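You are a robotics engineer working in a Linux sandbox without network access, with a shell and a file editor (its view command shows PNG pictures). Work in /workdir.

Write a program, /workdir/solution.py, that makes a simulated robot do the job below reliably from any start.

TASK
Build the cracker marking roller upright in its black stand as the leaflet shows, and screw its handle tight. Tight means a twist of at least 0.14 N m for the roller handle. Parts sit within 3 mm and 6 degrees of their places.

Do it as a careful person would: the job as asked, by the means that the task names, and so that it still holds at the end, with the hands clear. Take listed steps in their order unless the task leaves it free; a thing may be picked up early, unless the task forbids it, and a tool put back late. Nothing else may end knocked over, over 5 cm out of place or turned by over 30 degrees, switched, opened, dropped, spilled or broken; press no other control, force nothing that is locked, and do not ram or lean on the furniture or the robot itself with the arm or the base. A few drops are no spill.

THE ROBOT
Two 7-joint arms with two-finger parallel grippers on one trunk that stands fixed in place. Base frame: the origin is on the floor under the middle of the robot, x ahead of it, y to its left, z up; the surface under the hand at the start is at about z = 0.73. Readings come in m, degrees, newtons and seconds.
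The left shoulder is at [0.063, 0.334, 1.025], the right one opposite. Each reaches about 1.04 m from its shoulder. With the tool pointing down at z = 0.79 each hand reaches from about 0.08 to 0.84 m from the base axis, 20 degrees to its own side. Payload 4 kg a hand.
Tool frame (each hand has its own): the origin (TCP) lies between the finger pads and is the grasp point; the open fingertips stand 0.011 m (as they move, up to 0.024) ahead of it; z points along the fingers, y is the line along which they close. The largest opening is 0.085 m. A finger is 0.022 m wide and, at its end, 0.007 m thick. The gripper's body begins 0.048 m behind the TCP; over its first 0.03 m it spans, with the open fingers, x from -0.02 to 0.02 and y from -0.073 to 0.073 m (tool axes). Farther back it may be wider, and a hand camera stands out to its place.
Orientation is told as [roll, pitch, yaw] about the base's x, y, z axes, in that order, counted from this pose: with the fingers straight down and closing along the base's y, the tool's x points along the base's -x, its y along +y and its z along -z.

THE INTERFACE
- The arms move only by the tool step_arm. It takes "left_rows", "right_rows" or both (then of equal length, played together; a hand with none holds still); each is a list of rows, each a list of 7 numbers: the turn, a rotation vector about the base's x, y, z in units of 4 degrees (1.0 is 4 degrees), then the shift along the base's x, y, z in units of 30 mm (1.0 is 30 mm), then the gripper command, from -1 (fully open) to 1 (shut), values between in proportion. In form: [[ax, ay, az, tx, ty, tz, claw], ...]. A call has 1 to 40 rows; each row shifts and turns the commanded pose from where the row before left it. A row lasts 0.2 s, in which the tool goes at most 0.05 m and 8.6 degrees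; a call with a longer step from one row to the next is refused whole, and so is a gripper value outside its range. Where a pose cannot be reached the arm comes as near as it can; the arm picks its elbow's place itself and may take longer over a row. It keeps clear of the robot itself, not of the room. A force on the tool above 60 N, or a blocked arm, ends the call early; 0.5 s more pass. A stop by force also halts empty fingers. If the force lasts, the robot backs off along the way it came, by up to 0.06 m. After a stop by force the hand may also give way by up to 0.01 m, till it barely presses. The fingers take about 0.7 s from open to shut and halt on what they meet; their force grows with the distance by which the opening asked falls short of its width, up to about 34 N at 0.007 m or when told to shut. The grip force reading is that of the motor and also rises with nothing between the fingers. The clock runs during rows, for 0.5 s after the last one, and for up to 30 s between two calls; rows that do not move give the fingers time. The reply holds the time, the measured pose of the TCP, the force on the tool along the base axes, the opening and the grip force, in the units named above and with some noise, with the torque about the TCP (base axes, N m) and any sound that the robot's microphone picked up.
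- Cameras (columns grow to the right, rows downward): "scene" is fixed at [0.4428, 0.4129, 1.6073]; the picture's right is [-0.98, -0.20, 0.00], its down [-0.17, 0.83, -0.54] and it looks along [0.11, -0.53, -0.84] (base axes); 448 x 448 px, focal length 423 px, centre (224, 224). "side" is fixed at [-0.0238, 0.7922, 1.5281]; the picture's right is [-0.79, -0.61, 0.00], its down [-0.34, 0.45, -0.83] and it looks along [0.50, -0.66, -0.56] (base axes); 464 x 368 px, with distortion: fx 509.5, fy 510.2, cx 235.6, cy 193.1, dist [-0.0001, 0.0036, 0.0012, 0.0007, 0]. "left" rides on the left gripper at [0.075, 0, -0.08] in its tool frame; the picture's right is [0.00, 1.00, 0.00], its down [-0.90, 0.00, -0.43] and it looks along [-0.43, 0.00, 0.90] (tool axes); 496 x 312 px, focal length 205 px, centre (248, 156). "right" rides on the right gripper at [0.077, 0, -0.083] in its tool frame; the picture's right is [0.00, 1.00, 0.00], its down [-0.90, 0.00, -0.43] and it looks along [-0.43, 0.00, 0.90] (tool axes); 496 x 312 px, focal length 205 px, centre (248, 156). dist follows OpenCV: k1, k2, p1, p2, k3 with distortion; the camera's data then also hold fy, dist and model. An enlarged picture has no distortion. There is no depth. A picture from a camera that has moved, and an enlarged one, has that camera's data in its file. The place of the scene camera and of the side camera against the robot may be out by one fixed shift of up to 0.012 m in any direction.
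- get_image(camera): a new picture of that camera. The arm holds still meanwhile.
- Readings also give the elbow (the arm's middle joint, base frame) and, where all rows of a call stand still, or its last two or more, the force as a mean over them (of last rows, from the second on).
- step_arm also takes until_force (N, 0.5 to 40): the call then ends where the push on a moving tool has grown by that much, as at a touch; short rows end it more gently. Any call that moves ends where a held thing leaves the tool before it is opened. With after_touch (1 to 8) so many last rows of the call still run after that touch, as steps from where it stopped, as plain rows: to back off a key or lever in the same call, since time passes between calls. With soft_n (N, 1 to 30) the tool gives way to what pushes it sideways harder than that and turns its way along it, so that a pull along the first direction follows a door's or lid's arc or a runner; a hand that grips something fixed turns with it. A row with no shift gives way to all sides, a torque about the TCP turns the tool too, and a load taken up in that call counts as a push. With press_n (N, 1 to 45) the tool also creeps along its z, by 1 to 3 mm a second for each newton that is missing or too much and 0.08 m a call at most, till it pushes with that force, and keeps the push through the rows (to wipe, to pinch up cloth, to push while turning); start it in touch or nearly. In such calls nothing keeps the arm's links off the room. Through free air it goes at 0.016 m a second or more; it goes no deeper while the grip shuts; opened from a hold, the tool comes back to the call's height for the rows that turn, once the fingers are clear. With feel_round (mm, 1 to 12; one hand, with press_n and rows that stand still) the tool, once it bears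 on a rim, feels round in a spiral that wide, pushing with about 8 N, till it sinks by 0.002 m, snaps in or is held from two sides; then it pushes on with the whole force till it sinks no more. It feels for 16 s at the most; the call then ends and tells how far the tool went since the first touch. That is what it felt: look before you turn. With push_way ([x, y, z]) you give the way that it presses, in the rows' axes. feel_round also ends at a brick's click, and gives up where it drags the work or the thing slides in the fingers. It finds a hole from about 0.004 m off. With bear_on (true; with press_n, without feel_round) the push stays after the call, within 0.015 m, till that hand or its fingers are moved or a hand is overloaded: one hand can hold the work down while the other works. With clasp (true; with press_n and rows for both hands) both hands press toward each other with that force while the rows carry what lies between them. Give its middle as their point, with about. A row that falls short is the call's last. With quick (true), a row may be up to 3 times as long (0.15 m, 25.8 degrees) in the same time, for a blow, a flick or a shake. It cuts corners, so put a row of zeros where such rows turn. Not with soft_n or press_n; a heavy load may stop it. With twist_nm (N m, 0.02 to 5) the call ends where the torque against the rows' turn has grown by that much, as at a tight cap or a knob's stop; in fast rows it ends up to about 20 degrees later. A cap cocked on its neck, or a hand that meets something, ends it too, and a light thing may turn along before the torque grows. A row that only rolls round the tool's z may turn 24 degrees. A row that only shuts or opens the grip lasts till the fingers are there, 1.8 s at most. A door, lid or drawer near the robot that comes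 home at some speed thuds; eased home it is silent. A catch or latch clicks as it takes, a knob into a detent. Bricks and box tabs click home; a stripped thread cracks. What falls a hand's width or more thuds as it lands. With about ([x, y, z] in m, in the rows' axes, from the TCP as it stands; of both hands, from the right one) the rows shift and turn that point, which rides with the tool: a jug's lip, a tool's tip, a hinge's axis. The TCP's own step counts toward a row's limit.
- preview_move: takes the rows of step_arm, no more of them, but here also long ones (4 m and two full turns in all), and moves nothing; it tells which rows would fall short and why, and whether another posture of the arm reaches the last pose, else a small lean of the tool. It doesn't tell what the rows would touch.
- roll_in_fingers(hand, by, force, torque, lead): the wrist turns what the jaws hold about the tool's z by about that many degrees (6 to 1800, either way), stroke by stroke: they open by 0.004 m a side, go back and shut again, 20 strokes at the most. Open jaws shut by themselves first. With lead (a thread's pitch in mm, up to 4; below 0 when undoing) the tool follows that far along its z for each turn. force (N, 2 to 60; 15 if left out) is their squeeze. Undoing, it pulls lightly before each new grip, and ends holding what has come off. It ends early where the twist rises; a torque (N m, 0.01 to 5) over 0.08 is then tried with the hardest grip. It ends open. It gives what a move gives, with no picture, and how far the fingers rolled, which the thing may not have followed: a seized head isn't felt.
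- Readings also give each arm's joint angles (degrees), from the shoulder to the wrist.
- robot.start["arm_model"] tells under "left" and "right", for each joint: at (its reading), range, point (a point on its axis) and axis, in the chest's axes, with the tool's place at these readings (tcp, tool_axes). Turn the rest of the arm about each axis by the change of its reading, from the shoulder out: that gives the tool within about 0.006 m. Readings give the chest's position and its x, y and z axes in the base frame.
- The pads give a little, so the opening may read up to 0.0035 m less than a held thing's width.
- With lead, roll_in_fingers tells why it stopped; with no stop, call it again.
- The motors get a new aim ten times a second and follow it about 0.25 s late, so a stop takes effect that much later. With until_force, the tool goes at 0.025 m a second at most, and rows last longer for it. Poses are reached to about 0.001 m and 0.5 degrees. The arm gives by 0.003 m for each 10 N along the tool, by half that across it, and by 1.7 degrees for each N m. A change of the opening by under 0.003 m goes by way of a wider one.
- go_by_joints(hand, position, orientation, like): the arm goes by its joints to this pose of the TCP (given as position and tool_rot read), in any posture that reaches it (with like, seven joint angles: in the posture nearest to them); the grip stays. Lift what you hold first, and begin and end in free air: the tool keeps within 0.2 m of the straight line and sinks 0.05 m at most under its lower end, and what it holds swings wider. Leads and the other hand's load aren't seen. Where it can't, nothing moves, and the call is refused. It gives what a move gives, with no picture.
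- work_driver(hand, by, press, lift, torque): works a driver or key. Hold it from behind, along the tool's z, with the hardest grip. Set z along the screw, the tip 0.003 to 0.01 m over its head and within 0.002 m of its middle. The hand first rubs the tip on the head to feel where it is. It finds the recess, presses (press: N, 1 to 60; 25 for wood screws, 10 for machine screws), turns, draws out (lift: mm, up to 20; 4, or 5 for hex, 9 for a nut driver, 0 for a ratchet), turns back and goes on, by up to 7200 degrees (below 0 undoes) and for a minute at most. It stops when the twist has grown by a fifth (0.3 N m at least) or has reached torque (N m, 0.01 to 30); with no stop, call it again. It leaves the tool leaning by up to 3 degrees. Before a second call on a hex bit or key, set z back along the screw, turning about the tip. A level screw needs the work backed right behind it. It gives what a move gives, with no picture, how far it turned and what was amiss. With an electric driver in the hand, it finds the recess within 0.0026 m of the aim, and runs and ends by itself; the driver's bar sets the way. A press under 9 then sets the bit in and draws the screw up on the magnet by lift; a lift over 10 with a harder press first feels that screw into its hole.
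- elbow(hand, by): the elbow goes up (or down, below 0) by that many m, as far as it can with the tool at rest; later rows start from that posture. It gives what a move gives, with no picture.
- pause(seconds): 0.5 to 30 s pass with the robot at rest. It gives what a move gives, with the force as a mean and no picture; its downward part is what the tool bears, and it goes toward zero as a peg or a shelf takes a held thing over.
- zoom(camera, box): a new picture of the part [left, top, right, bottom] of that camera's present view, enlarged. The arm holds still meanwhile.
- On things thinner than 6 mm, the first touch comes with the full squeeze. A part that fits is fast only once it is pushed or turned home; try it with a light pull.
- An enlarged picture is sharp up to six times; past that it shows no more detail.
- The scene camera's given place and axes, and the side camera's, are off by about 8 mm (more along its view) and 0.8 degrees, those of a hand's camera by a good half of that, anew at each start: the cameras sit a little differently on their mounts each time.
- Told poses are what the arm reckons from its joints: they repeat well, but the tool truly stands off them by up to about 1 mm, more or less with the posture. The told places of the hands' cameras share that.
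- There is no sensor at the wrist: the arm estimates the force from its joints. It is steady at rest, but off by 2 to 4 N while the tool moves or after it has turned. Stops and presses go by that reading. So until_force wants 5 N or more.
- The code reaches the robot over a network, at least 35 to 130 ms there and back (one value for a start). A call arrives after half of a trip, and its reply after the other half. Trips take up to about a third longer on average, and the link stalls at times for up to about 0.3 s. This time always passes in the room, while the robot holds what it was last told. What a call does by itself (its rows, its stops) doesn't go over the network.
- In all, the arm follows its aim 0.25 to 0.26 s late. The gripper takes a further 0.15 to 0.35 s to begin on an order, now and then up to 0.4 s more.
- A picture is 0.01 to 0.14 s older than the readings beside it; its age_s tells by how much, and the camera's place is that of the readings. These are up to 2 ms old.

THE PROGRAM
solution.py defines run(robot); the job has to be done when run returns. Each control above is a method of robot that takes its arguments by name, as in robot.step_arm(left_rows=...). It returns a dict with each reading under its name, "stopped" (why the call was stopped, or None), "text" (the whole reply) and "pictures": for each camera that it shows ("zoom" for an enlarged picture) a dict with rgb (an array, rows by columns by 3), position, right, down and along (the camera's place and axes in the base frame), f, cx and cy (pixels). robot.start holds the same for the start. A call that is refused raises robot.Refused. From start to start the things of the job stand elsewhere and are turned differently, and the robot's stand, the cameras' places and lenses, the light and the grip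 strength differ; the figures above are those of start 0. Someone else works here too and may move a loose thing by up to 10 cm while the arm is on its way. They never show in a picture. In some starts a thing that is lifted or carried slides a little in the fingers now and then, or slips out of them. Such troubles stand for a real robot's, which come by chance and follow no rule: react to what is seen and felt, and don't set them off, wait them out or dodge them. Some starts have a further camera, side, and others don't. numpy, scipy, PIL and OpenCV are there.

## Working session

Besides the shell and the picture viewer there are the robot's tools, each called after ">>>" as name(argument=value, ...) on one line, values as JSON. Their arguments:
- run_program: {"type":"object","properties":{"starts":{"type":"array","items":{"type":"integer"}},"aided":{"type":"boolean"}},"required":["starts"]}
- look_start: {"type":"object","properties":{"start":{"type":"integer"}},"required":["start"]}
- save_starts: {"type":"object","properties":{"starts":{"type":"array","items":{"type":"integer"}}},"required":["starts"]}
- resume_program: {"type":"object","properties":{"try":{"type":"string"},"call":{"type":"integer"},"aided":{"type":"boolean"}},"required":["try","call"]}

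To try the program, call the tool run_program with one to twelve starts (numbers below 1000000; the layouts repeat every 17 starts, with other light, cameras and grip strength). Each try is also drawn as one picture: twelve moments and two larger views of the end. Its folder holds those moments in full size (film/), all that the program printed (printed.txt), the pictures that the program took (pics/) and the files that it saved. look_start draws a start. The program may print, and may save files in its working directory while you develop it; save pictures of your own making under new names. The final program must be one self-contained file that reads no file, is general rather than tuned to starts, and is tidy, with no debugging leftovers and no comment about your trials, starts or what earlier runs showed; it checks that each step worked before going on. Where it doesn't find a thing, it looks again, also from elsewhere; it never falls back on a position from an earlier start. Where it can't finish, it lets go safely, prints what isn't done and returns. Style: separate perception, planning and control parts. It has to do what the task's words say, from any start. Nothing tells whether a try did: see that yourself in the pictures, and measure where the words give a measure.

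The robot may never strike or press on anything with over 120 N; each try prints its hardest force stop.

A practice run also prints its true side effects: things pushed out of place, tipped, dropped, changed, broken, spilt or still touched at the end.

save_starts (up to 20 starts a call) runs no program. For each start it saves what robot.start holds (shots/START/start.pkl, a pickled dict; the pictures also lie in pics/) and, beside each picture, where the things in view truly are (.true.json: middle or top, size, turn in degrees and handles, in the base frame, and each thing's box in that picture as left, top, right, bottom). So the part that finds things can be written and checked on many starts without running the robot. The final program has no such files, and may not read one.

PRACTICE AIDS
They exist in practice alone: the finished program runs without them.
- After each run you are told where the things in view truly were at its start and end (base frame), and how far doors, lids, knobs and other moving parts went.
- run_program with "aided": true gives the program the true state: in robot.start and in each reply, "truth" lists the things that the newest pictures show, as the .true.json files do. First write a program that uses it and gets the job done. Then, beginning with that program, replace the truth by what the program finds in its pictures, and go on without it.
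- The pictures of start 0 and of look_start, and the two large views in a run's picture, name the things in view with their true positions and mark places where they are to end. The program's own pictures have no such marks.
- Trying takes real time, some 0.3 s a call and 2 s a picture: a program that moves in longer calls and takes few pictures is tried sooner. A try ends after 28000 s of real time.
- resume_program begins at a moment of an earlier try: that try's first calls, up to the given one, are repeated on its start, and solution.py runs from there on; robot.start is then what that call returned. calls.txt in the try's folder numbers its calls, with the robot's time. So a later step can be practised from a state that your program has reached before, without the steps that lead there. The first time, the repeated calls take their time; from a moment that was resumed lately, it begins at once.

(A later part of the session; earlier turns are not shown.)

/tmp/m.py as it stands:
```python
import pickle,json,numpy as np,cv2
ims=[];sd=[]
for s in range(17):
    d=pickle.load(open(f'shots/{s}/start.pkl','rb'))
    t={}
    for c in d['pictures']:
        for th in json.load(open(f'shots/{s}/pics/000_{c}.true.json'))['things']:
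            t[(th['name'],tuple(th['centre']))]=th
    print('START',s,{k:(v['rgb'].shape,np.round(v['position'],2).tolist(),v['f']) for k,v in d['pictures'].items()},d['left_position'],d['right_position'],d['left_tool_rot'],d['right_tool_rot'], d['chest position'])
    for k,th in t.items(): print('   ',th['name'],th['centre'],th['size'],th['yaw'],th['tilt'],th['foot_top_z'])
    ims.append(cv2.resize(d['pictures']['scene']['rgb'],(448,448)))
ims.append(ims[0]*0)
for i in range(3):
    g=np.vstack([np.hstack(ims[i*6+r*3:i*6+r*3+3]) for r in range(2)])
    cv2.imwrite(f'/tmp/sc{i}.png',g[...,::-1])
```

```bash
cd /workdir; sed -i "s/print('   ',th\['name'\].*/print('   ',th['name'],th['centre'],th.get('size',th),th.get('yaw'),th.get('tilt'),th.get('foot_top_z'))/; s/tuple(th\['centre'\])/tuple(th.get('centre',[]))/; s/th\['centre'\],th.get/th.get('centre'),th.get/" /tmp/m.py
python3 /tmp/m.py > /tmp/o.txt; grep START /tmp/o.txt; grep -E "START|stand|axle|handle|board" /tmp/o.txt | cut -c1-100 | sed -E 's/(START [0-9]+).*/\1/'; grep -v START /tmp/o.txt | sed -E 's/\[[^]]*\] (\[[^]]*\]).*/\1/' | sort | uniq -c
```

```text
START 0 {'scene': ((448, 448, 3), [0.44, 0.41, 1.61], 423.0), 'right': ((312, 496, 3), [0.38, -0.29, 1.17], 204.9), 'left': ((312, 496, 3), [0.3, 0.04, 1.12], 204.9), 'side': ((368, 464, 3), [-0.02, 0.79, 1.53], 509.5)} [0.3735, 0.0426, 1.0379] [0.4598, -0.2894, 1.0867] [0.0, 0.0, 0.0] [0.0, 0.0, 0.0] [-0.0002, -0.0001, 1.0247]
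START 1 {'scene': ((448, 448, 3), [0.72, -0.55, 1.62], 468.9), 'right': ((312, 496, 3), [0.38, -0.39, 1.14], 204.9), 'left': ((312, 496, 3), [0.3, -0.02, 1.13], 204.9), 'side': ((368, 464, 3), [0.07, 0.59, 1.05], 509.5)} [0.3755, -0.0218, 1.046] [0.4529, -0.3896, 1.0575] [0.0, 0.0, 0.0] [0.0, 0.0, 0.1] [-0.0001, 0.0001, 1.0248]
START 2 {'scene': ((448, 448, 3), [0.37, 1.34, 1.78], 615.4), 'right': ((312, 496, 3), [0.45, -0.4, 1.09], 204.9), 'left': ((312, 496, 3), [0.46, 0.08, 1.09], 204.9), 'side': ((368, 464, 3), [-0.11, 0.42, 1.39], 486.1)} [0.5367, 0.0844, 1.0097] [0.5306, -0.3988, 1.0048] [0.0, 0.0, 0.0] [0.0, 0.0, 0.1] [0.0, -0.0002, 1.0248]
START 3 {'scene': ((448, 448, 3), [0.17, 1.31, 1.76], 615.4), 'right': ((312, 496, 3), [0.34, -0.19, 1.16], 204.9), 'left': ((312, 496, 3), [0.35, 0.16, 1.16], 204.9), 'side': ((368, 464, 3), [0.32, 0.69, 1.38], 422.7)} [0.43, 0.164, 1.0791] [0.4178, -0.1912, 1.0805] [0.0, 0.0, 0.1] [0.0, 0.0, 0.3] [0.0001, 0.0, 1.0246]
START 4 {'scene': ((448, 448, 3), [0.3, 0.55, 1.42], 444.5), 'right': ((312, 496, 3), [0.37, -0.44, 1.14], 204.9), 'left': ((312, 496, 3), [0.3, -0.01, 1.1], 204.9), 'side': ((368, 464, 3), [0.62, 1.2, 1.85], 509.5)} [0.3757, -0.0052, 1.0113] [0.4455, -0.442, 1.062] [0.0, 0.0, -0.1] [-0.1, -0.1, 0.0] [0.0, -0.0001, 1.0248]
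START 5 {'scene': ((448, 448, 3), [0.82, 0.78, 1.77], 615.4), 'right': ((312, 496, 3), [0.43, -0.37, 1.13], 204.9), 'left': ((312, 496, 3), [0.37, 0.11, 1.18], 204.9), 'side': ((368, 464, 3), [0.3, -0.17, 1.78], 509.5)} [0.4454, 0.1134, 1.101] [0.5053, -0.3708, 1.0499] [0.0, 0.0, 0.0] [0.0, 0.0, 0.0] [-0.0, 0.0002, 1.0246]
START 6 {'scene': ((448, 448, 3), [0.04, 0.29, 1.65], 488.0), 'right': ((312, 496, 3), [0.46, -0.47, 1.1], 204.9), 'left': ((312, 496, 3), [0.46, 0.07, 1.16], 204.9), 'side': ((368, 464, 3), [0.54, 1.18, 1.91], 509.5)} [0.5386, 0.0712, 1.0784] [0.5319, -0.4763, 1.0198] [0.0, 0.0, 0.0] [-0.1, 0.0, 0.0] [-0.0, -0.0001, 1.025]
START 7 {'scene': ((448, 448, 3), [0.36, 0.5, 1.59], 533.8), 'right': ((312, 496, 3), [0.38, -0.43, 1.13], 204.9), 'left': ((312, 496, 3), [0.47, 0.0, 1.15], 204.9), 'side': ((368, 464, 3), [0.83, -0.56, 1.59], 429.4)} [0.5433, 0.0037, 1.0677] [0.4594, -0.4283, 1.0454] [0.0, 0.0, 0.2] [0.0, 0.0, 0.1] [-0.0001, 0.0002, 1.0249]
START 8 {'scene': ((448, 448, 3), [0.28, 0.59, 1.43], 398.7), 'right': ((312, 496, 3), [0.33, -0.21, 1.16], 204.9), 'left': ((312, 496, 3), [0.37, 0.12, 1.17], 204.9), 'side': ((368, 464, 3), [0.11, 1.18, 1.87], 509.5)} [0.445, 0.1158, 1.0827] [0.4122, -0.2042, 1.0811] [-0.1, -0.1, -0.1] [0.0, 0.0, 0.0] [-0.0001, -0.0001, 1.0248]
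START 9 {'scene': ((448, 448, 3), [0.74, 0.81, 1.57], 615.4), 'right': ((312, 496, 3), [0.35, -0.46, 1.16], 204.9), 'left': ((312, 496, 3), [0.46, -0.08, 1.09], 204.9), 'side': ((368, 464, 3), [0.32, -0.25, 1.78], 400.5)} [0.537, -0.0805, 1.0056] [0.427, -0.4592, 1.0795] [0.0, -0.1, 0.2] [-0.1, 0.0, 0.0] [-0.0, -0.0002, 1.0248]
START 10 {'scene': ((448, 448, 3), [0.23, 0.65, 1.42], 505.1), 'right': ((312, 496, 3), [0.42, -0.39, 1.1], 204.9), 'left': ((312, 496, 3), [0.3, 0.05, 1.12], 204.9), 'side': ((368, 464, 3), [0.86, 0.69, 1.78], 509.5)} [0.3736, 0.0469, 1.037] [0.4937, -0.3871, 1.0182] [0.0, 0.0, 0.1] [0.0, -0.1, 0.1] [0.0, 0.0, 1.0247]
START 11 {'scene': ((448, 448, 3), [0.34, 0.61, 1.42], 502.9), 'right': ((312, 496, 3), [0.34, -0.4, 1.16], 204.9), 'left': ((312, 496, 3), [0.46, 0.09, 1.1], 204.9), 'side': ((368, 464, 3), [0.81, 1.17, 1.84], 509.5)} [0.5355, 0.0925, 1.0149] [0.4151, -0.3988, 1.0765] [-0.1, 0.0, 0.0] [-0.1, 0.0, 0.1] [-0.0, 0.0, 1.0248]
START 12 {'scene': ((448, 448, 3), [0.18, 0.68, 1.35], 513.7), 'right': ((312, 496, 3), [0.47, -0.39, 1.08], 204.9), 'left': ((312, 496, 3), [0.3, 0.04, 1.12], 204.9), 'side': ((368, 464, 3), [-0.0, 1.3, 1.73], 509.5)} [0.3741, 0.0382, 1.0364] [0.5505, -0.3856, 0.9935] [0.0, 0.0, 0.0] [0.0, 0.0, 0.1] [0.0001, 0.0002, 1.0247]
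START 13 {'scene': ((448, 448, 3), [0.87, 0.4, 1.48], 477.4), 'right': ((312, 496, 3), [0.4, -0.46, 1.13], 204.9), 'left': ((312, 496, 3), [0.3, -0.0, 1.11], 204.9), 'side': ((368, 464, 3), [0.22, -0.17, 1.72], 461.3)} [0.3764, -0.0017, 1.0313] [0.4751, -0.4626, 1.0447] [-0.2, 0.0, 0.0] [-0.1, -0.1, 0.1] [-0.0001, 0.0, 1.025]
START 14 {'scene': ((448, 448, 3), [-0.76, 0.55, 1.87], 615.4), 'right': ((312, 496, 3), [0.43, -0.32, 1.08], 204.9), 'left': ((312, 496, 3), [0.35, 0.16, 1.14], 204.9), 'side': ((368, 464, 3), [-0.14, 0.18, 1.56], 496.7)} [0.4294, 0.1648, 1.0576] [0.5038, -0.3174, 0.9984] [-0.1, 0.0, 0.1] [0.0, 0.0, 0.0] [0.0, 0.0001, 1.0247]
START 15 {'scene': ((448, 448, 3), [0.83, 0.52, 1.51], 410.8), 'right': ((312, 496, 3), [0.42, -0.22, 1.13], 204.9), 'left': ((312, 496, 3), [0.42, 0.21, 1.13], 204.9), 'side': ((368, 464, 3), [0.16, 1.12, 2.0], 509.5)} [0.5017, 0.2085, 1.0469] [0.4984, -0.2166, 1.0471] [0.0, 0.0, 0.0] [0.0, -0.1, 0.0] [0.0, -0.0, 1.0248]
START 16 {'scene': ((448, 448, 3), [0.41, 0.66, 1.45], 451.2), 'right': ((312, 496, 3), [0.42, -0.35, 1.16], 204.9), 'left': ((312, 496, 3), [0.3, 0.03, 1.13], 204.9), 'side': ((368, 464, 3), [0.39, 1.28, 1.88], 509.5)} [0.3749, 0.0312, 1.0418] [0.498, -0.3508, 1.0785] [0.0, 0.0, 0.1] [0.0, -0.1, 0.1] [0.0001, -0.0001, 1.0249]
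START 0
    roller stand [0.656, -0.075, 0.76] [0.11, 0.11, 0.04] -19.0 0 [0.74, 0.78]
    roller axle [0.48, -0.07, 0.752] [0.024, 0.024, 0.2] 98.0 90 [0.74, 0.764]
    roller handle [0.802, -0.09, 0.742] [0.024, 0.024, 0.06] 41.0 90 [0.73, 0.754]
    grey prep board [0.58, -0.06, 0.735] [0.72, 0.32, 0.01] -90.0 0 [0.73, 0.74]
START 1
    roller stand [0.563, -0.112, 0.76] [0.11, 0.11, 0.04] 99.0 0 [0.74, 0.78]
    roller axle [0.38, -0.12, 0.752] [0.024, 0.024, 0.2] 99.0 90 [0.74, 0.764]
    roller handle [0.386, -0.253, 0.77] [0.024, 0.024, 0.06] -13.0 0 [0.74, 0.8]
    grey prep board [0.48, -0.11, 0.735] [0.72, 0.32, 0.01] -90.0 0 [0.73, 0.74]
START 2
    roller stand [0.464, 0.01, 0.76] [0.11, 0.11, 0.04] -91.0 0 [0.74, 0.78]
    roller axle [0.378, -0.069, 0.752] [0.024, 0.024, 0.2] 88.0 90 [0.74, 0.764]
    roller handle [0.507, -0.231, 0.77] [0.024, 0.024, 0.06] 165.0 0 [0.74, 0.8]
    grey prep board [0.478, -0.059, 0.735] [0.72, 0.32, 0.01] -90.0 0 [0.73, 0.74]
START 3
    roller stand [0.687, -0.038, 0.76] [0.11, 0.11, 0.04] -136.0 0 [0.74, 0.78]
    roller axle [0.48, -0.07, 0.752] [0.024, 0.024, 0.2] 102.0 90 [0.74, 0.764]
    roller handle [0.395, -0.042, 0.76] [0.024, 0.024, 0.06] 175.0 0 [0.73, 0.79]
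    grey prep board [0.58, -0.06, 0.735] [0.72, 0.32, 0.01] -90.0 0 [0.73, 0.74]
START 4
    roller stand [0.548, -0.087, 0.76] [0.11, 0.11, 0.04] 71.0 0 [0.74, 0.78]
    roller axle [0.43, -0.12, 0.752] [0.024, 0.024, 0.2] 92.0 90 [0.74, 0.764]
    roller handle [0.354, -0.188, 0.76] [0.024, 0.024, 0.06] -71.0 0 [0.73, 0.79]
    grey prep board [0.53, -0.11, 0.735] [0.72, 0.32, 0.01] -90.0 0 [0.73, 0.74]
START 5
    roller stand [0.686, 0.038, 0.76] [0.11, 0.11, 0.04] 75.0 0 [0.74, 0.78]
    roller axle [0.482, -0.058, 0.752] [0.024, 0.024, 0.2] 102.0 90 [0.74, 0.764]
    roller handle [0.613, -0.222, 0.77] [0.024, 0.024, 0.06] -177.0 0 [0.74, 0.8]
    grey prep board [0.582, -0.048, 0.735] [0.72, 0.32, 0.01] -90.0 0 [0.73, 0.74]
START 6
    roller stand [0.47, -0.16, 0.76] [0.11, 0.11, 0.04] -90.0 0 [0.74, 0.78]
    roller axle [0.33, -0.17, 0.752] [0.024, 0.024, 0.2] 94.0 90 [0.74, 0.764]
    roller handle [0.498, -0.28, 0.77] [0.024, 0.024, 0.06] 104.0 0 [0.74, 0.8]
    grey prep board [0.43, -0.16, 0.735] [0.72, 0.32, 0.01] -90.0 0 [0.73, 0.74]
START 7
    roller stand [0.682, -0.301, 0.76] [0.11, 0.11, 0.04] 3.0 0 [0.74, 0.78]
    roller axle [0.471, -0.074, 0.752] [0.024, 0.024, 0.2] 101.0 90 [0.74, 0.764]
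    roller handle [0.764, 0.097, 0.742] [0.024, 0.024, 0.06] 52.0 90 [0.73, 0.754]
    grey prep board [0.571, -0.065, 0.735] [0.72, 0.32, 0.01] -91.0 0 [0.73, 0.74]
START 8
    roller stand [0.693, -0.039, 0.76] [0.11, 0.11, 0.04] 6.0 0 [0.74, 0.78]
    roller axle [0.475, -0.111, 0.752] [0.024, 0.024, 0.2] 100.0 90 [0.74, 0.764]
    roller handle [0.436, -0.023, 0.77] [0.024, 0.024, 0.06] -39.0 0 [0.74, 0.8]
    grey prep board [0.575, -0.105, 0.735] [0.72, 0.32, 0.01] -92.0 0 [0.73, 0.74]
START 9
    roller stand [0.508, -0.208, 0.76] [0.11, 0.11, 0.04] -42.0 0 [0.74, 0.78]
    roller axle [0.378, -0.184, 0.752] [0.024, 0.024, 0.2] 93.0 90 [0.74, 0.764]
    roller handle [0.598, -0.503, 0.77] [0.024, 0.024, 0.06] 166.0 0 [0.74, 0.8]
    grey prep board [0.478, -0.175, 0.735] [0.72, 0.32, 0.01] -91.0 0 [0.73, 0.74]
START 10
    roller stand [0.474, -0.049, 0.76] [0.11, 0.11, 0.04] 83.0 0 [0.74, 0.78]
    roller axle [0.38, -0.07, 0.752] [0.024, 0.024, 0.2] 89.0 90 [0.74, 0.764]
    roller handle [0.542, 0.14, 0.77] [0.024, 0.024, 0.06] 40.0 0 [0.74, 0.8]
    grey prep board [0.48, -0.06, 0.735] [0.72, 0.32, 0.01] -90.0 0 [0.73, 0.74]
START 11
    roller stand [0.615, -0.072, 0.76] [0.11, 0.11, 0.04] 5.0 0 [0.74, 0.78]
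    roller axle [0.38, -0.12, 0.752] [0.024, 0.024, 0.2] 105.0 90 [0.74, 0.764]
    roller handle [0.352, -0.273, 0.77] [0.024, 0.024, 0.06] 169.0 0 [0.74, 0.8]
    grey prep board [0.48, -0.11, 0.735] [0.72, 0.32, 0.01] -90.0 0 [0.73, 0.74]
START 12
    roller stand [0.489, -0.095, 0.76] [0.11, 0.11, 0.04] 5.0 0 [0.74, 0.78]
    roller axle [0.38, -0.07, 0.752] [0.024, 0.024, 0.2] 91.0 90 [0.74, 0.764]
    roller handle [0.619, -0.047, 0.77] [0.024, 0.024, 0.06] -128.0 0 [0.74, 0.8]
    grey prep board [0.48, -0.06, 0.735] [0.72, 0.32, 0.01] -90.0 0 [0.73, 0.74]
START 13
    roller stand [0.546, -0.11, 0.76] [0.11, 0.11, 0.04] 119.0 0 [0.74, 0.78]
    roller axle [0.43, -0.17, 0.752] [0.024, 0.024, 0.2] 91.0 90 [0.74, 0.764]
    roller handle [0.402, -0.015, 0.77] [0.024, 0.024, 0.06] 142.0 0 [0.74, 0.8]
    grey prep board [0.53, -0.16, 0.735] [0.72, 0.32, 0.01] -90.0 0 [0.73, 0.74]
START 14
    roller stand [0.513, -0.013, 0.76] [0.11, 0.11, 0.04] -88.0 0 [0.74, 0.78]
    roller axle [0.283, -0.123, 0.752] [0.024, 0.024, 0.2] 104.0 90 [0.74, 0.764]
    roller handle [0.309, -0.413, 0.77] [0.024, 0.024, 0.06] -22.0 0 [0.74, 0.8]
    grey prep board [0.383, -0.115, 0.735] [0.72, 0.32, 0.01] -91.0 0 [0.73, 0.74]
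START 15
    roller stand [0.708, -0.034, 0.76] [0.11, 0.11, 0.04] -102.0 0 [0.74, 0.78]
    roller axle [0.48, -0.07, 0.752] [0.024, 0.024, 0.2] 104.0 90 [0.74, 0.764]
    roller handle [0.73, -0.23, 0.77] [0.024, 0.024, 0.06] -51.0 0 [0.74, 0.8]
    grey prep board [0.58, -0.06, 0.735] [0.72, 0.32, 0.01] -90.0 0 [0.73, 0.74]
START 16
    roller stand [0.521, -0.102, 0.76] [0.11, 0.11, 0.04] -133.0 0 [0.74, 0.78]
    roller axle [0.33, -0.12, 0.752] [0.024, 0.024, 0.2] 100.0 90 [0.74, 0.764]
    roller handle [0.537, -0.441, 0.77] [0.024, 0.024, 0.06] 88.0 0 [0.74, 0.8]
    grey prep board [0.43, -0.11, 0.735] [0.72, 0.32, 0.01] -90.0 0 [0.73, 0.74]
      1     cream cloth [0.607, 0.4, 0.739] {'name': 'cream cloth', 'centre': [0.607, 0.4, 0.739], 'corners': [[0.491, 0.456, 0.731], [0.484, 0.305, 0.731], [0.728, 0.33, 0.739], [0.729, 0.5, 0.731]], 'top_z': 0.767, 'own_corners': [[0.484, 0.305, 0.731], [0.491, 0.456, 0.731], [0.729, 0.5, 0.731], [0.728, 0.34, 0.731]], 'lies_open': 0.43, 'box': [-4, 241, 24, 268]} None None None
      1     cream cloth [0.707, 0.4, 0.739] {'name': 'cream cloth', 'centre': [0.707, 0.4, 0.739], 'corners': [[0.591, 0.456, 0.731], [0.584, 0.305, 0.731], [0.827, 0.331, 0.739], [0.829, 0.501, 0.731]], 'top_z': 0.767, 'own_corners': [[0.584, 0.305, 0.731], [0.591, 0.456, 0.731], [0.829, 0.501, 0.731], [0.828, 0.34, 0.731]], 'lies_open': 0.43, 'box': [116, 315, 222, 386]} None None None
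     17     grey prep board [0.72, 0.32, 0.01]
     34     guide ring [0.058, 0.058, 0.01]
      7     leaflet [0.42, 0.193, 0.265]
     34     long spacer [0.034, 0.034, 0.022]
     51     marking wheel [0.054, 0.054, 0.012]
      1     red cloth [0.589, -0.614, 0.735] {'name': 'red cloth', 'centre': [0.589, -0.614, 0.735], 'corners': [[0.458, -0.566, 0.731], [0.467, -0.715, 0.731], [0.717, -0.689, 0.731], [0.703, -0.511, 0.738]], 'top_z': 0.759, 'own_corners': [[0.724, -0.544, 0.731], [0.717, -0.689, 0.731], [0.467, -0.715, 0.731], [0.459, -0.578, 0.731]], 'lies_open': 0.56, 'box': [322, 55, 442, 128]} None None None
      1     red cloth [0.64, -0.664, 0.735] {'name': 'red cloth', 'centre': [0.64, -0.664, 0.735], 'corners': [[0.508, -0.616, 0.731], [0.517, -0.764, 0.731], [0.768, -0.739, 0.731], [0.753, -0.561, 0.738]], 'top_z': 0.759, 'own_corners': [[0.775, -0.593, 0.731], [0.768, -0.739, 0.731], [0.517, -0.764, 0.731], [0.51, -0.628, 0.731]], 'lies_open': 0.56, 'box': [153, 112, 196, 140]} None None None
      1     red cloth [0.69, -0.564, 0.735] {'name': 'red cloth', 'centre': [0.69, -0.564, 0.735], 'corners': [[0.558, -0.516, 0.731], [0.567, -0.664, 0.731], [0.818, -0.639, 0.731], [0.803, -0.461, 0.738]], 'top_z': 0.759, 'own_corners': [[0.825, -0.493, 0.731], [0.818, -0.639, 0.731], [0.567, -0.664, 0.731], [0.56, -0.528, 0.731]], 'lies_open': 0.56, 'box': [175, 127, 238, 146]} None None None
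      1     red cloth [0.69, -0.564, 0.735] {'name': 'red cloth', 'centre': [0.69, -0.564, 0.735], 'corners': [[0.558, -0.516, 0.731], [0.567, -0.664, 0.731], [0.818, -0.639, 0.731], [0.803, -0.461, 0.738]], 'top_z': 0.759, 'own_corners': [[0.825, -0.493, 0.731], [0.818, -0.639, 0.731], [0.567, -0.664, 0.731], [0.56, -0.528, 0.731]], 'lies_open': 0.56, 'box': [202, 107, 308, 148]} None None None
      1     red cloth [0.69, -0.564, 0.735] {'name': 'red cloth', 'centre': [0.69, -0.564, 0.735], 'corners': [[0.558, -0.516, 0.731], [0.567, -0.664, 0.731], [0.818, -0.639, 0.731], [0.803, -0.461, 0.738]], 'top_z': 0.759, 'own_corners': [[0.825, -0.493, 0.731], [0.818, -0.639, 0.731], [0.567, -0.664, 0.731], [0.56, -0.528, 0.731]], 'lies_open': 0.56, 'box': [33, 99, 127, 162]} None None None
     17     roller axle [0.024, 0.024, 0.2]
     17     roller handle [0.024, 0.024, 0.06]
     17     roller stand [0.11, 0.11, 0.04]
     34     short spacer [0.034, 0.034, 0.012]
      7     spice jar [0.043, 0.043, 0.1]
```

View /tmp/sc0.png

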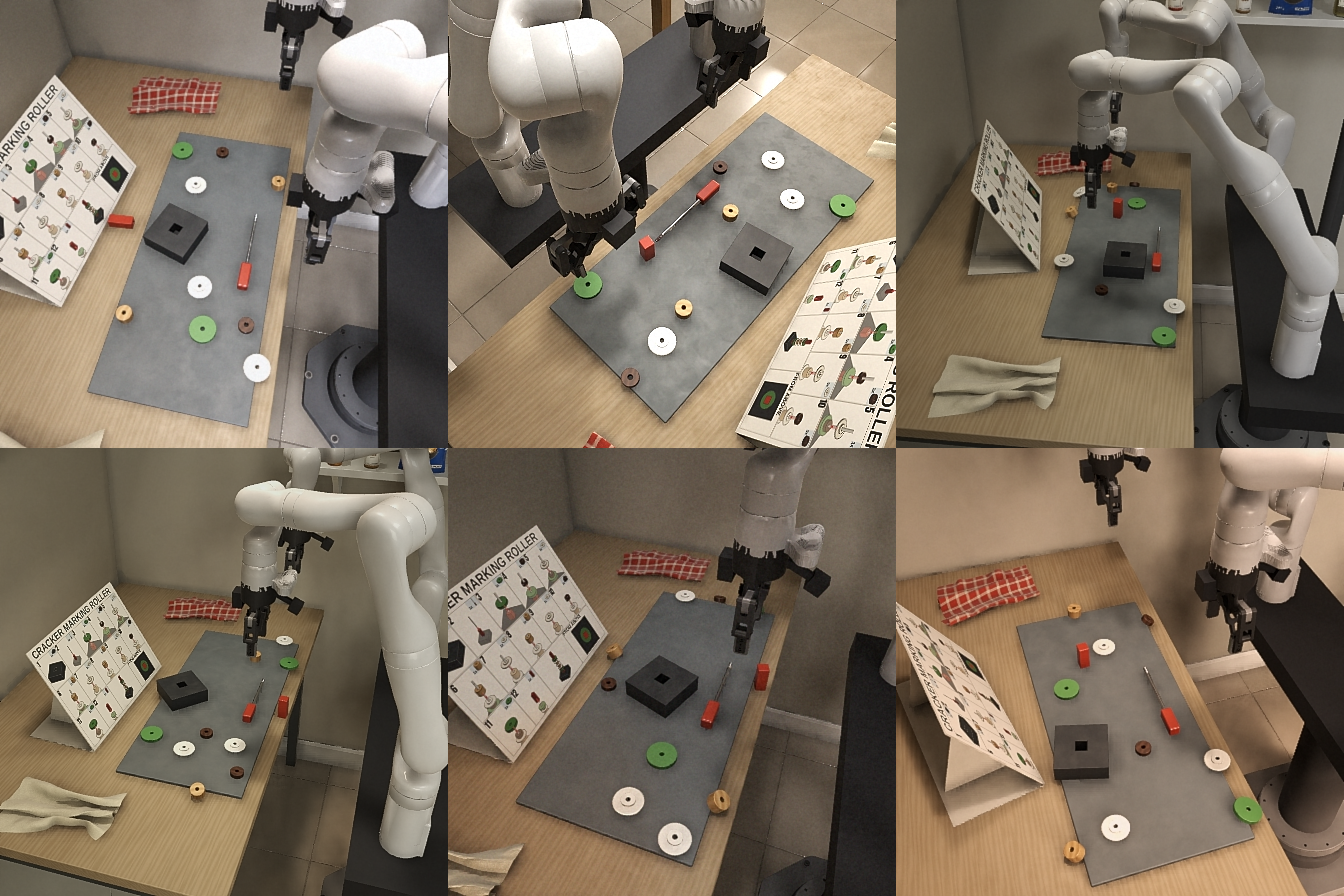

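View /tmp/sc1.png

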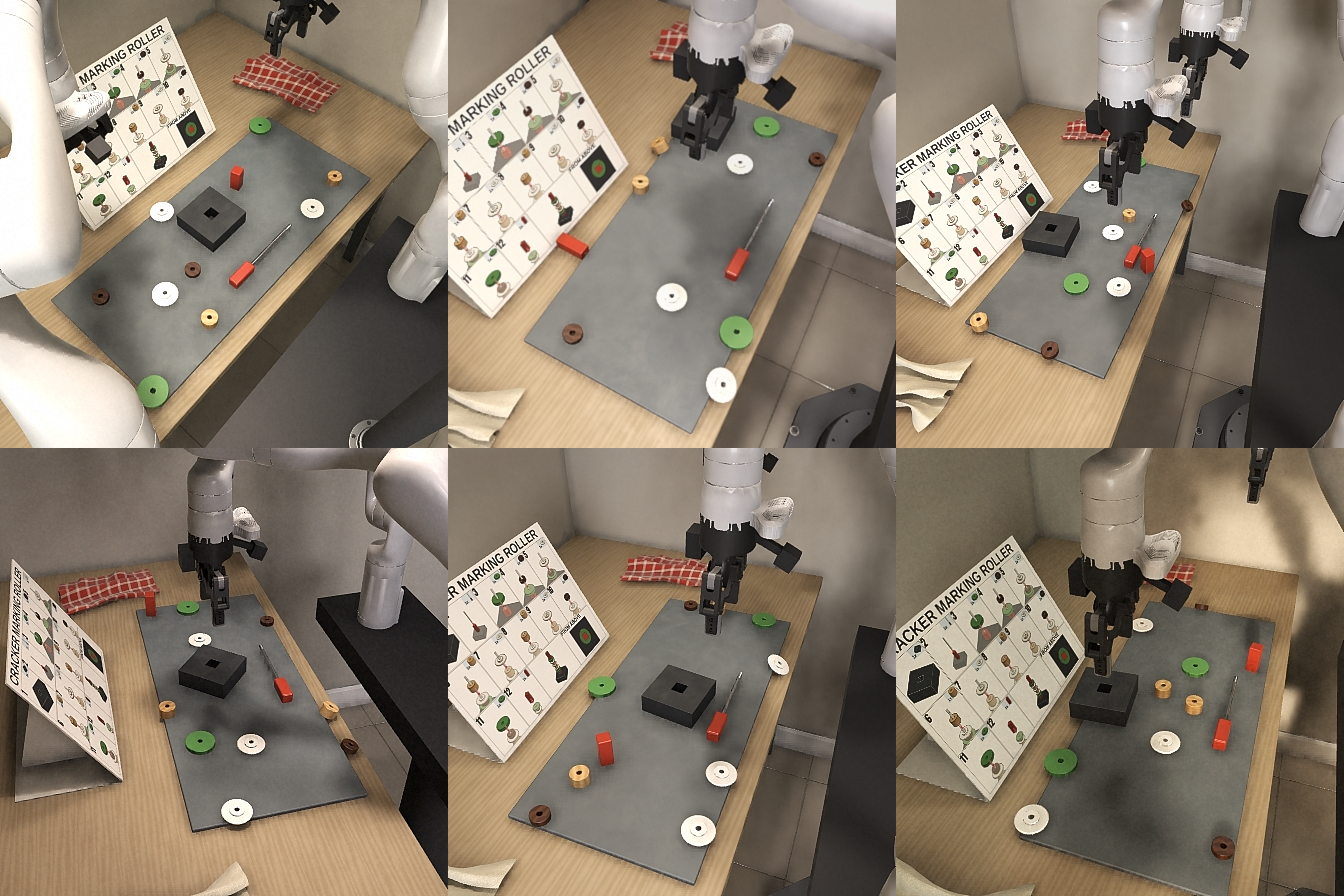

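View /tmp/sc2.png

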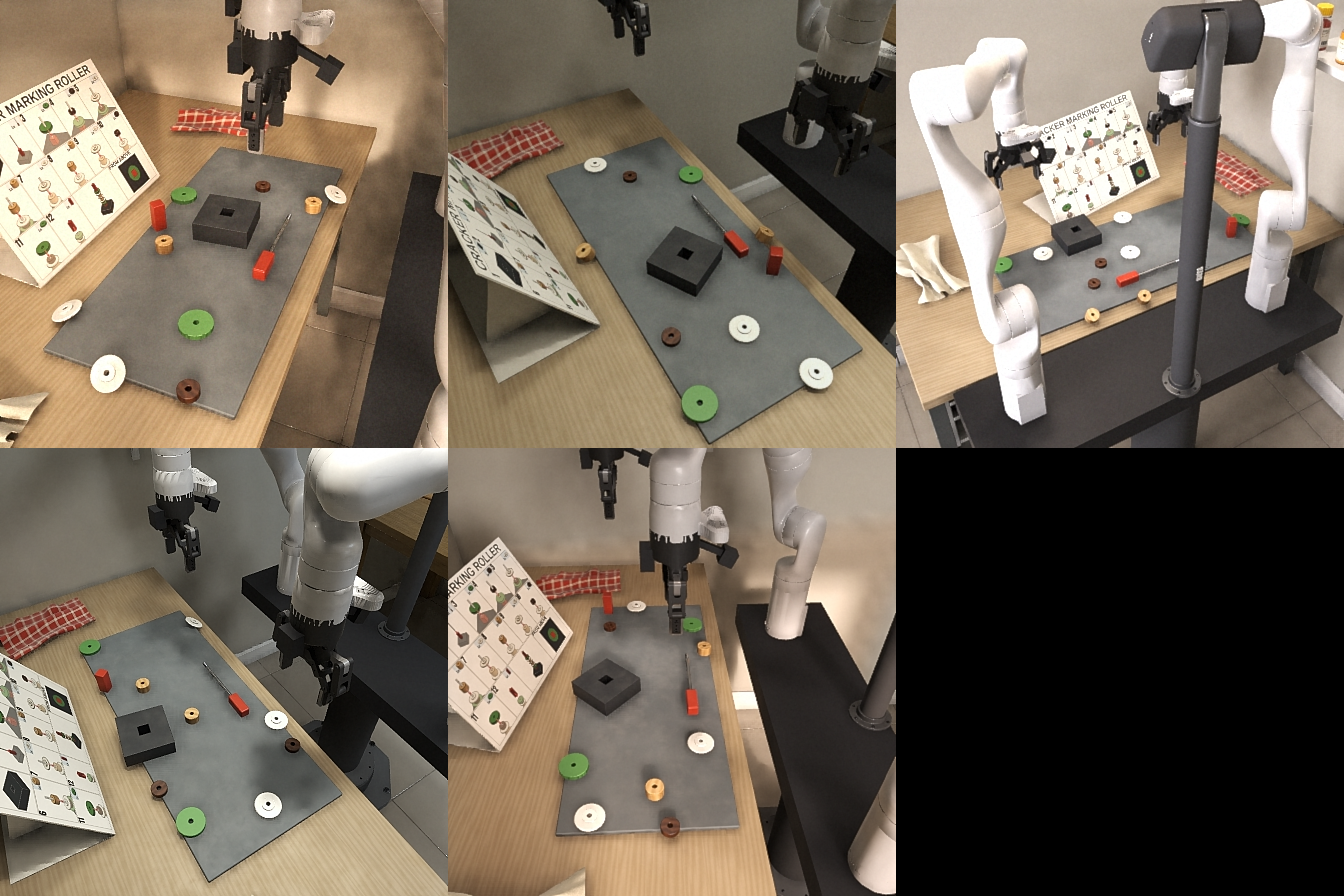

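```bash
cd /workdir; grep -E "START|leaflet|spacer|ring|wheel" /tmp/o.txt | sed -E 's/(START [0-9]+).*/\1/' | awk '/START/ || /leaflet/ || !/ 0 \[0.74,/' | cut -c1-110; grep jar /tmp/o.txt | head -3
cat > /tmp/m2.py <<'E'
import pickle,json,numpy as np,cv2
import matplotlib
E
python3 /tmp/m2.py; python3 --version; which gcc g++; python3 -c "import mujoco"
```

```text
START 0
START 1
START 2
    marking wheel [0.641, -0.359, 0.744] [0.054, 0.054, 0.012] -115.0 28 [0.721, 0.766]
    long spacer [0.65, -0.234, 0.746] [0.034, 0.034, 0.022] 166.0 23 [0.728, 0.764]
    short spacer [0.469, -0.423, 0.744] [0.034, 0.034, 0.012] -169.0 38 [0.727, 0.762]
    leaflet [0.827, -0.138, 0.863] [0.42, 0.193, 0.265] -80.0 0 [0.73, 0.995]
START 3
    long spacer [0.522, 0.316, 0.746] [0.034, 0.034, 0.022] 64.0 20 [0.728, 0.764]
START 4
    long spacer [0.7, -0.168, 0.747] [0.034, 0.034, 0.022] 76.0 29 [0.727, 0.767]
    long spacer [0.361, 0.133, 0.748] [0.034, 0.034, 0.022] -18.0 32 [0.727, 0.768]
    short spacer [0.528, -0.486, 0.741] [0.034, 0.034, 0.012] -149.0 19 [0.728, 0.754]
START 5
    long spacer [0.754, 0.242, 0.746] [0.034, 0.034, 0.022] -69.0 24 [0.728, 0.765]
    short spacer [0.418, -0.322, 0.744] [0.034, 0.034, 0.012] 117.0 35 [0.726, 0.762]
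    guide ring [0.413, 0.256, 0.743] [0.058, 0.058, 0.01] 53.0 16 [0.726, 0.759]
START 6
    leaflet [0.756, -0.179, 0.863] [0.42, 0.193, 0.265] -89.0 0 [0.73, 0.995]
START 7
    long spacer [0.739, -0.203, 0.748] [0.034, 0.034, 0.022] 99.0 31 [0.728, 0.767]
    marking wheel [0.406, 0.207, 0.743] [0.054, 0.054, 0.012] 55.0 25 [0.721, 0.764]
    leaflet [0.889, 0.068, 0.863] [0.42, 0.193, 0.265] -94.0 0 [0.73, 0.995]
START 8
    short spacer [0.401, -0.289, 0.743] [0.034, 0.034, 0.012] -173.0 31 [0.728, 0.759]
START 9
    short spacer [0.306, 0.069, 0.741] [0.034, 0.034, 0.012] 25.0 20 [0.728, 0.755]
    long spacer [0.307, -0.034, 0.747] [0.034, 0.034, 0.022] 177.0 24 [0.729, 0.764]
    leaflet [0.833, -0.173, 0.863] [0.42, 0.193, 0.265] -91.0 0 [0.73, 0.995]
START 10
    marking wheel [0.313, -0.238, 0.743] [0.054, 0.054, 0.012] -73.0 27 [0.722, 0.764]
START 11
    short spacer [0.504, -0.475, 0.744] [0.034, 0.034, 0.012] 154.0 32 [0.726, 0.761]
    leaflet [0.81, -0.007, 0.863] [0.42, 0.193, 0.265] -91.0 0 [0.73, 0.995]
START 12
    marking wheel [0.517, 0.305, 0.744] [0.054, 0.054, 0.012] 16.0 30 [0.722, 0.767]
    marking wheel [0.312, -0.296, 0.743] [0.054, 0.054, 0.012] -27.0 25 [0.722, 0.763]
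    marking wheel [0.652, 0.219, 0.741] [0.054, 0.054, 0.012] 41.0 22 [0.721, 0.761]
START 13
    long spacer [0.36, -0.095, 0.747] [0.034, 0.034, 0.022] 179.0 28 [0.729, 0.765]
    long spacer [0.705, -0.237, 0.746] [0.034, 0.034, 0.022] 48.0 22 [0.727, 0.765]
START 14
    guide ring [0.351, -0.484, 0.742] [0.058, 0.058, 0.01] -108.0 16 [0.728, 0.757]
    long spacer [0.209, -0.059, 0.746] [0.034, 0.034, 0.022] 163.0 22 [0.728, 0.764]
    long spacer [0.216, 0.088, 0.747] [0.034, 0.034, 0.022] -123.0 27 [0.727, 0.768]
    leaflet [0.726, -0.176, 0.863] [0.42, 0.193, 0.265] -77.0 0 [0.73, 0.995]
START 15
    marking wheel [0.417, -0.338, 0.745] [0.054, 0.054, 0.012] -109.0 31 [0.721, 0.768]
START 16
    leaflet [0.773, -0.169, 0.863] [0.42, 0.193, 0.265] -104.0 0 [0.73, 0.995]
    spice jar [0.37, -0.523, 1.34] [0.043, 0.043, 0.1] 168.0 0 [1.29, 1.39]
    spice jar [0.376, -0.519, 1.34] [0.043, 0.043, 0.1] -167.0 0 [1.29, 1.39]
    spice jar [0.273, -0.522, 1.34] [0.043, 0.043, 0.1] -177.0 0 [1.29, 1.39]
Python 3.13.15Traceback (most recent call last):
  File "/tmp/m2.py", line 2, in <module>
    import matplotlib
ModuleNotFoundError: No module named 'matplotlib'
which: no gcc in (/usr/local/sbin:/usr/local/bin:/usr/sbin:/usr/bin:/sbin:/bin)
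which: no g++ in (/usr/local/sbin:/usr/local/bin:/usr/sbin:/usr/bin:/sbin:/bin)
```

```bash
mkdir -p /workdir/dev; cd /workdir; cat > dev/xl.py <<'E'
import numpy as np, cv2, pickle
from scipy.spatial.transform import Rotation as Rot
R0=np.diag([-1.,1.,-1.])
def rpy(a): return Rot.from_euler('xyz',a,degrees=True).as_matrix()@R0
def ori(yaw=0,tilt=0):
    # tilt>0: camera side up
    return Rot.from_euler('z',yaw,degrees=True).as_matrix()@Rot.from_euler('y',tilt,degrees=True).as_matrix()@R0
class X:
    def __init__(s,robot):
        s.r=robot; s.st=dict(robot.start); s.g={'left':-1,'right':-1}; s.log=[]
    def call(s,name,**k):
        r=getattr(s.r,name)(**k); s.st.update({a:b for a,b in r.items()}); return r
    def pose(s,h): return np.array(s.st[h+'_position'],float), rpy(s.st[h+'_tool_rot'])
    def rows(s,h,p,R,v=0.04,w=7.0,g=None):
        p0,Rc=s.pose(h)
        if R is None: R=Rc
        d=np.array(p)-p0; rv=np.degrees(Rot.from_matrix(R@Rc.T).as_rotvec())
        n=int(max(1,np.ceil(np.linalg.norm(d)/v),np.ceil(np.linalg.norm(rv)/w)))
        if g is not None: s.g[h]=g
        return [[*map(float,rv/n/4),*map(float,d/n/0.03),float(s.g[h])]]*n
    def go(s,h,p,R=None,v=0.04,w=7.0,g=None,**k):
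        rows=s.rows(h,p,R,v,w,g)
        while rows:
            r=s.call('step_arm',**{h+'_rows':rows[:40]},**k); rows=rows[40:]
            if r['stopped']: print('STOP',r['stopped']); break
        q,Rc=s.pose(h)
        print(h,'at',q,s.st[h+'_tool_rot'],'err',np.round((q-p)*1000,1),'F',s.st[h+'_wrist_force'],'w',s.st[h+'_width'],'J',s.st[h+'_joint angles'])
        return r
    def grip(s,h,g,n=5):
        s.g[h]=g; r=s.call('step_arm',**{h+'_rows':[[0,0,0,0,0,0,g]]*n})
        print(h,'grip',g,'w',s.st[h+'_width'],s.st[h+'_gripper_force'],'F',s.st[h+'_wrist_force']); return r
    def img(s,c): return s.call('get_image',camera=c)['pictures'][c]
    def zoom_at(s,c,P,half,pic=None):
        pic=pic or s.img(c)
        u,v=proj(pic,P); d=(np.array(P)-pic['position'])@pic['along']; H,W=pic['rgb'].shape[:2]
        hy=half*pic['f']/d; hx=hy*W/H
        b=[max(0,u-hx),max(0,v-hy),min(W,u+hx),min(H,v+hy)]
        return s.call('zoom',camera=c,box=[int(round(x)) for x in b])['pictures']['zoom']
def proj(pic,P):
    d=np.array(P)-pic['position']; z=d@pic['along']
    return np.stack([pic['cx']+pic['f']*(d@pic['right'])/z, pic['cy']+pic['f']*(d@pic['down'])/z],-1)
E
cat > solution.py <<'E'
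import sys,os; sys.path.insert(0,'/workdir/dev')
from xl import *
def run(robot):
    print(os.getcwd())
    x=X(robot)
    r=x.go('left',[0.40,0.30,1.0],ori())
    print(r['text'], list(r['pictures']), list(r.keys()))
    x.go('right',[0.50,-0.07,0.87],ori())
    pic=x.img('right')
    x.zoom_at('right',[0.48,-0.07,0.752],0.07,pic)
    x.zoom_at('right',[0.494,-0.155,0.745],0.02,pic)
    x.zoom_at('right',[0.47,0.0,0.752],0.03,pic)
    x.go('right',[0.70,-0.075,0.87],ori())
    pic=x.img('right')
    x.zoom_at('right',[0.656,-0.075,0.78],0.03,pic)
    x.zoom_at('right',[0.802,-0.09,0.742],0.04,pic)
    x.zoom_at('right',[0.648,-0.235,0.746],0.035,pic)
    x.go('right',[0.72,-0.235,0.80],ori())
    pic=x.img('right')
    x.zoom_at('right',[0.648,-0.235,0.746],0.035,pic)
    x.go('right',[0.5,-0.15,0.95],ori())
    x.go('left',[0.5,0.12,0.93],ori(-90,-65)@np.eye(3))
    pic=x.img('left')
    x.zoom_at('left',[0.5,-0.15,1.02],0.13,pic)
    x.zoom_at('scene',[0.5,-0.15,1.02],0.15)
E
python3 -c "import mujoco; print(mujoco.__version__)"; ls $(python3 -c "import numpy,os;print(os.path.dirname(os.path.dirname(numpy.__file__)))")
```

```text
3.10.0
OpenGL
PIL
__pycache__
absl
absl_py-2.2.2.dist-info
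etils
etils-1.12.0.dist-info
fsspec
fsspec-2024.12.0.dist-info
glfw
glfw-2.10.0.dist-info
importlib_resources
importlib_resources-6.4.4.dist-info
mujoco
mujoco-3.10.0.dist-info
mujoco.libs
numpy
numpy-2.3.5.dist-info
numpy.libs
pillow-12.3.0.dist-info
pillow.libs
pyopengl-3.1.10.dist-info
scipy
scipy-1.16.1.dist-info
scipy.libs
typing_extensions-4.15.0.dist-info
typing_extensions.py
zipp
zipp-3.21.0.dist-info
```

>>> run_program(starts=[0])

```text
start 0: the program ran to its end; ended at 17 s after 20 calls; force stops 0; side effects: none; picture: runs/003_start0/film.png
truly, at the start (base frame, m): roller stand middle [0.656, -0.075, 0.76], turned -19.0 degrees; roller axle middle [0.48, -0.07, 0.752], turned 98.0 degrees; guide ring middle [0.712, -0.344, 0.745], turned 115.0 degrees; short spacer middle [0.457, 0.109, 0.746], turned -84.0 degrees; marking wheel middle [0.573, 0.042, 0.746], turned -163.0 degrees; long spacer middle [0.44, -0.279, 0.751], turned -31.0 degrees; marking wheel middle [0.648, -0.235, 0.746], turned -126.0 degrees; long spacer middle [0.714, 0.138, 0.751], turned 122.0 degrees; marking wheel middle [0.421, 0.19, 0.746], turned 28.0 degrees; short spacer middle [0.603, -0.359, 0.746], turned 144.0 degrees; guide ring middle [0.545, 0.135, 0.745], turned 120.0 degrees; roller handle middle [0.802, -0.09, 0.742], turned 41.0 degrees; grey prep board middle [0.58, -0.06, 0.735], turned -90.0 degrees
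truly, at the end (base frame, m): roller stand middle [0.656, -0.075, 0.76], turned -19.0 degrees; roller axle middle [0.48, -0.07, 0.752], turned 98.0 degrees; guide ring middle [0.712, -0.344, 0.745], turned 115.0 degrees; short spacer middle [0.457, 0.109, 0.746], turned -84.0 degrees; marking wheel middle [0.573, 0.042, 0.746], turned -163.0 degrees; long spacer middle [0.44, -0.279, 0.751], turned -31.0 degrees; marking wheel middle [0.648, -0.235, 0.746], turned -126.0 degrees; long spacer middle [0.714, 0.138, 0.751], turned 122.0 degrees; marking wheel middle [0.421, 0.19, 0.746], turned 28.0 degrees; short spacer middle [0.603, -0.359, 0.746], turned 144.0 degrees; guide ring middle [0.545, 0.135, 0.745], turned 120.0 degrees; roller handle middle [0.802, -0.09, 0.742], turned 41.0 degrees; grey prep board middle [0.58, -0.06, 0.735], turned -90.0 degrees
/workdir/runs/003_start0
left at [0.3998 0.3004 1.0004] [-0.1, 0.1, 0.1] err [-0.2  0.4  0.4] F [0.2, -1.7, -0.6] w 0.0851 J [7.3, 7.6, 3.0, 107.2, -0.6, 65.3, 175.9]
t: 2.2
left_position: [0.3998, 0.3004, 1.0004]
left_tool_rot: [-0.1, 0.1, 0.1]
left_wrist_force: [0.2, -1.7, -0.6]
left_torque: [0.21, 0.01, 0.02]
left_width: 0.0851
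left_gripper_force: 0.1
left_joint angles: [7.3, 7.6, 3.0, 107.2, -0.6, 65.3, 175.9]
left_elbow: [0.116, 0.3279, 1.442]
right_position: [0.4598, -0.2893, 1.0868]
right_tool_rot: [0.0, 0.0, 0.0]
right_wrist_force: [0.5, -2.1, 0.6]
right_torque: [0.25, 0.16, -0.06]
right_width: 0.0851
right_gripper_force: 0.2
right_joint angles: [-28.0, 17.6, -46.4, 83.7, 12.7, 84.0, 161.7]
right_elbow: [0.1651, -0.3941, 1.4272]
left joints allow a turn about the tool's z of: [0.0, -360.0]
chest position: [-0.0002, -0.0001, 1.0247]
chest axes: [[1.0, 0.0001, 0.0], [-0.0001, 1.0, 0.0], [0.0, 0.0, 1.0]] [] ['stopped', 'text', 't', 'left_position', 'left_tool_rot', 'left_wrist_force', 'left_torque', 'left_width', 'left_gripper_force', 'left_joint angles', 'left_elbow', 'right_position', 'right_tool_rot', 'right_wrist_force', 'right_torque', 'right_width', 'right_gripper_force', 'right_joint angles', 'right_elbow', "left joints allow a turn about the tool's z of", 'chest position', 'chest axes', 'pictures']
right at [ 0.4996 -0.0706  0.8699] [0.0, 0.0, 0.0] err [-0.4 -0.6 -0.1] F [0.6, -0.5, -0.5] w 0.0851 J [8.6, 43.0, -37.7, 87.2, 28.9, 59.7, 126.5]
right at [ 0.7004 -0.0758  0.87  ] [0.1, 0.2, 0.0] err [ 0.4 -0.8  0. ] F [0.7, -1.8, 0.3] w 0.0851 J [14.1, 66.8, -34.2, 31.1, 31.0, 87.0, 149.1]
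right at [ 0.7191 -0.2334  0.7997] [0.2, 0.1, 0.1] err [-0.9  1.6 -0.3] F [0.1, -0.6, -0.4] w 0.0851 J [-2.9, 66.3, -33.9, 47.5, 32.0, 73.2, 157.6]
right at [ 0.5013 -0.1509  0.9502] [-0.2, -0.2, -0.1] err [ 1.3 -0.9  0.2] F [1.3, -0.8, -0.7] w 0.0851 J [-3.4, 33.7, -41.5, 87.7, 23.8, 67.5, 137.5]
left at [0.4816 0.1536 0.9426] [-14.1, -53.4, -62.6] err [-18.4  33.6  12.6] F [3.0, 1.9, 1.8] w 0.0851 J [-24.6, 118.5, -156.0, 116.1, 89.0, 104.5, 175.5]
```

```bash
cd /workdir; cat > dev/mont.py <<'E'
import sys,cv2,numpy as np
# mont.py out cols scale files...
out,cols,sc=sys.argv[1],int(sys.argv[2]),float(sys.argv[3]); fs=sys.argv[4:]
ims=[cv2.imread(f) for f in fs]
ims=[cv2.resize(i,None,fx=sc,fy=sc,interpolation=cv2.INTER_AREA if sc<1 else cv2.INTER_CUBIC) for i in ims]
H=max(i.shape[0] for i in ims);W=max(i.shape[1] for i in ims)
rows=(len(ims)+cols-1)//cols
g=np.zeros((rows*H,cols*W,3),np.uint8)
for k,(i,f) in enumerate(zip(ims,fs)):
    r,c=divmod(k,cols); g[r*H:r*H+i.shape[0],c*W:c*W+i.shape[1]]=i
    cv2.putText(g,f.split('/')[-1][:-4],(c*W+3,r*H+12),0,0.4,(0,255,255),1)
cv2.imwrite(out,g)
E
ls runs/003_start0/pics/*.png; python3 dev/mont.py /tmp/a.png 3 1 $(ls runs/003_start0/pics/*.png | grep -v 000_ | head -12);python3 dev/mont.py /tmp/b.png 3 1 $(ls runs/003_start0/pics/*.png | tail -3)
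```

```text
runs/003_start0/pics/000_left.png
runs/003_start0/pics/000_right.png
runs/003_start0/pics/000_scene.png
runs/003_start0/pics/000_side.png
runs/003_start0/pics/004_right.png
runs/003_start0/pics/005_zoom.png
runs/003_start0/pics/006_zoom.png
runs/003_start0/pics/007_zoom.png
runs/003_start0/pics/009_right.png
runs/003_start0/pics/010_zoom.png
runs/003_start0/pics/011_zoom.png
runs/003_start0/pics/012_zoom.png
runs/003_start0/pics/014_right.png
runs/003_start0/pics/015_zoom.png
runs/003_start0/pics/019_left.png
runs/003_start0/pics/020_zoom.png
runs/003_start0/pics/021_scene.png
runs/003_start0/pics/022_zoom.png
```

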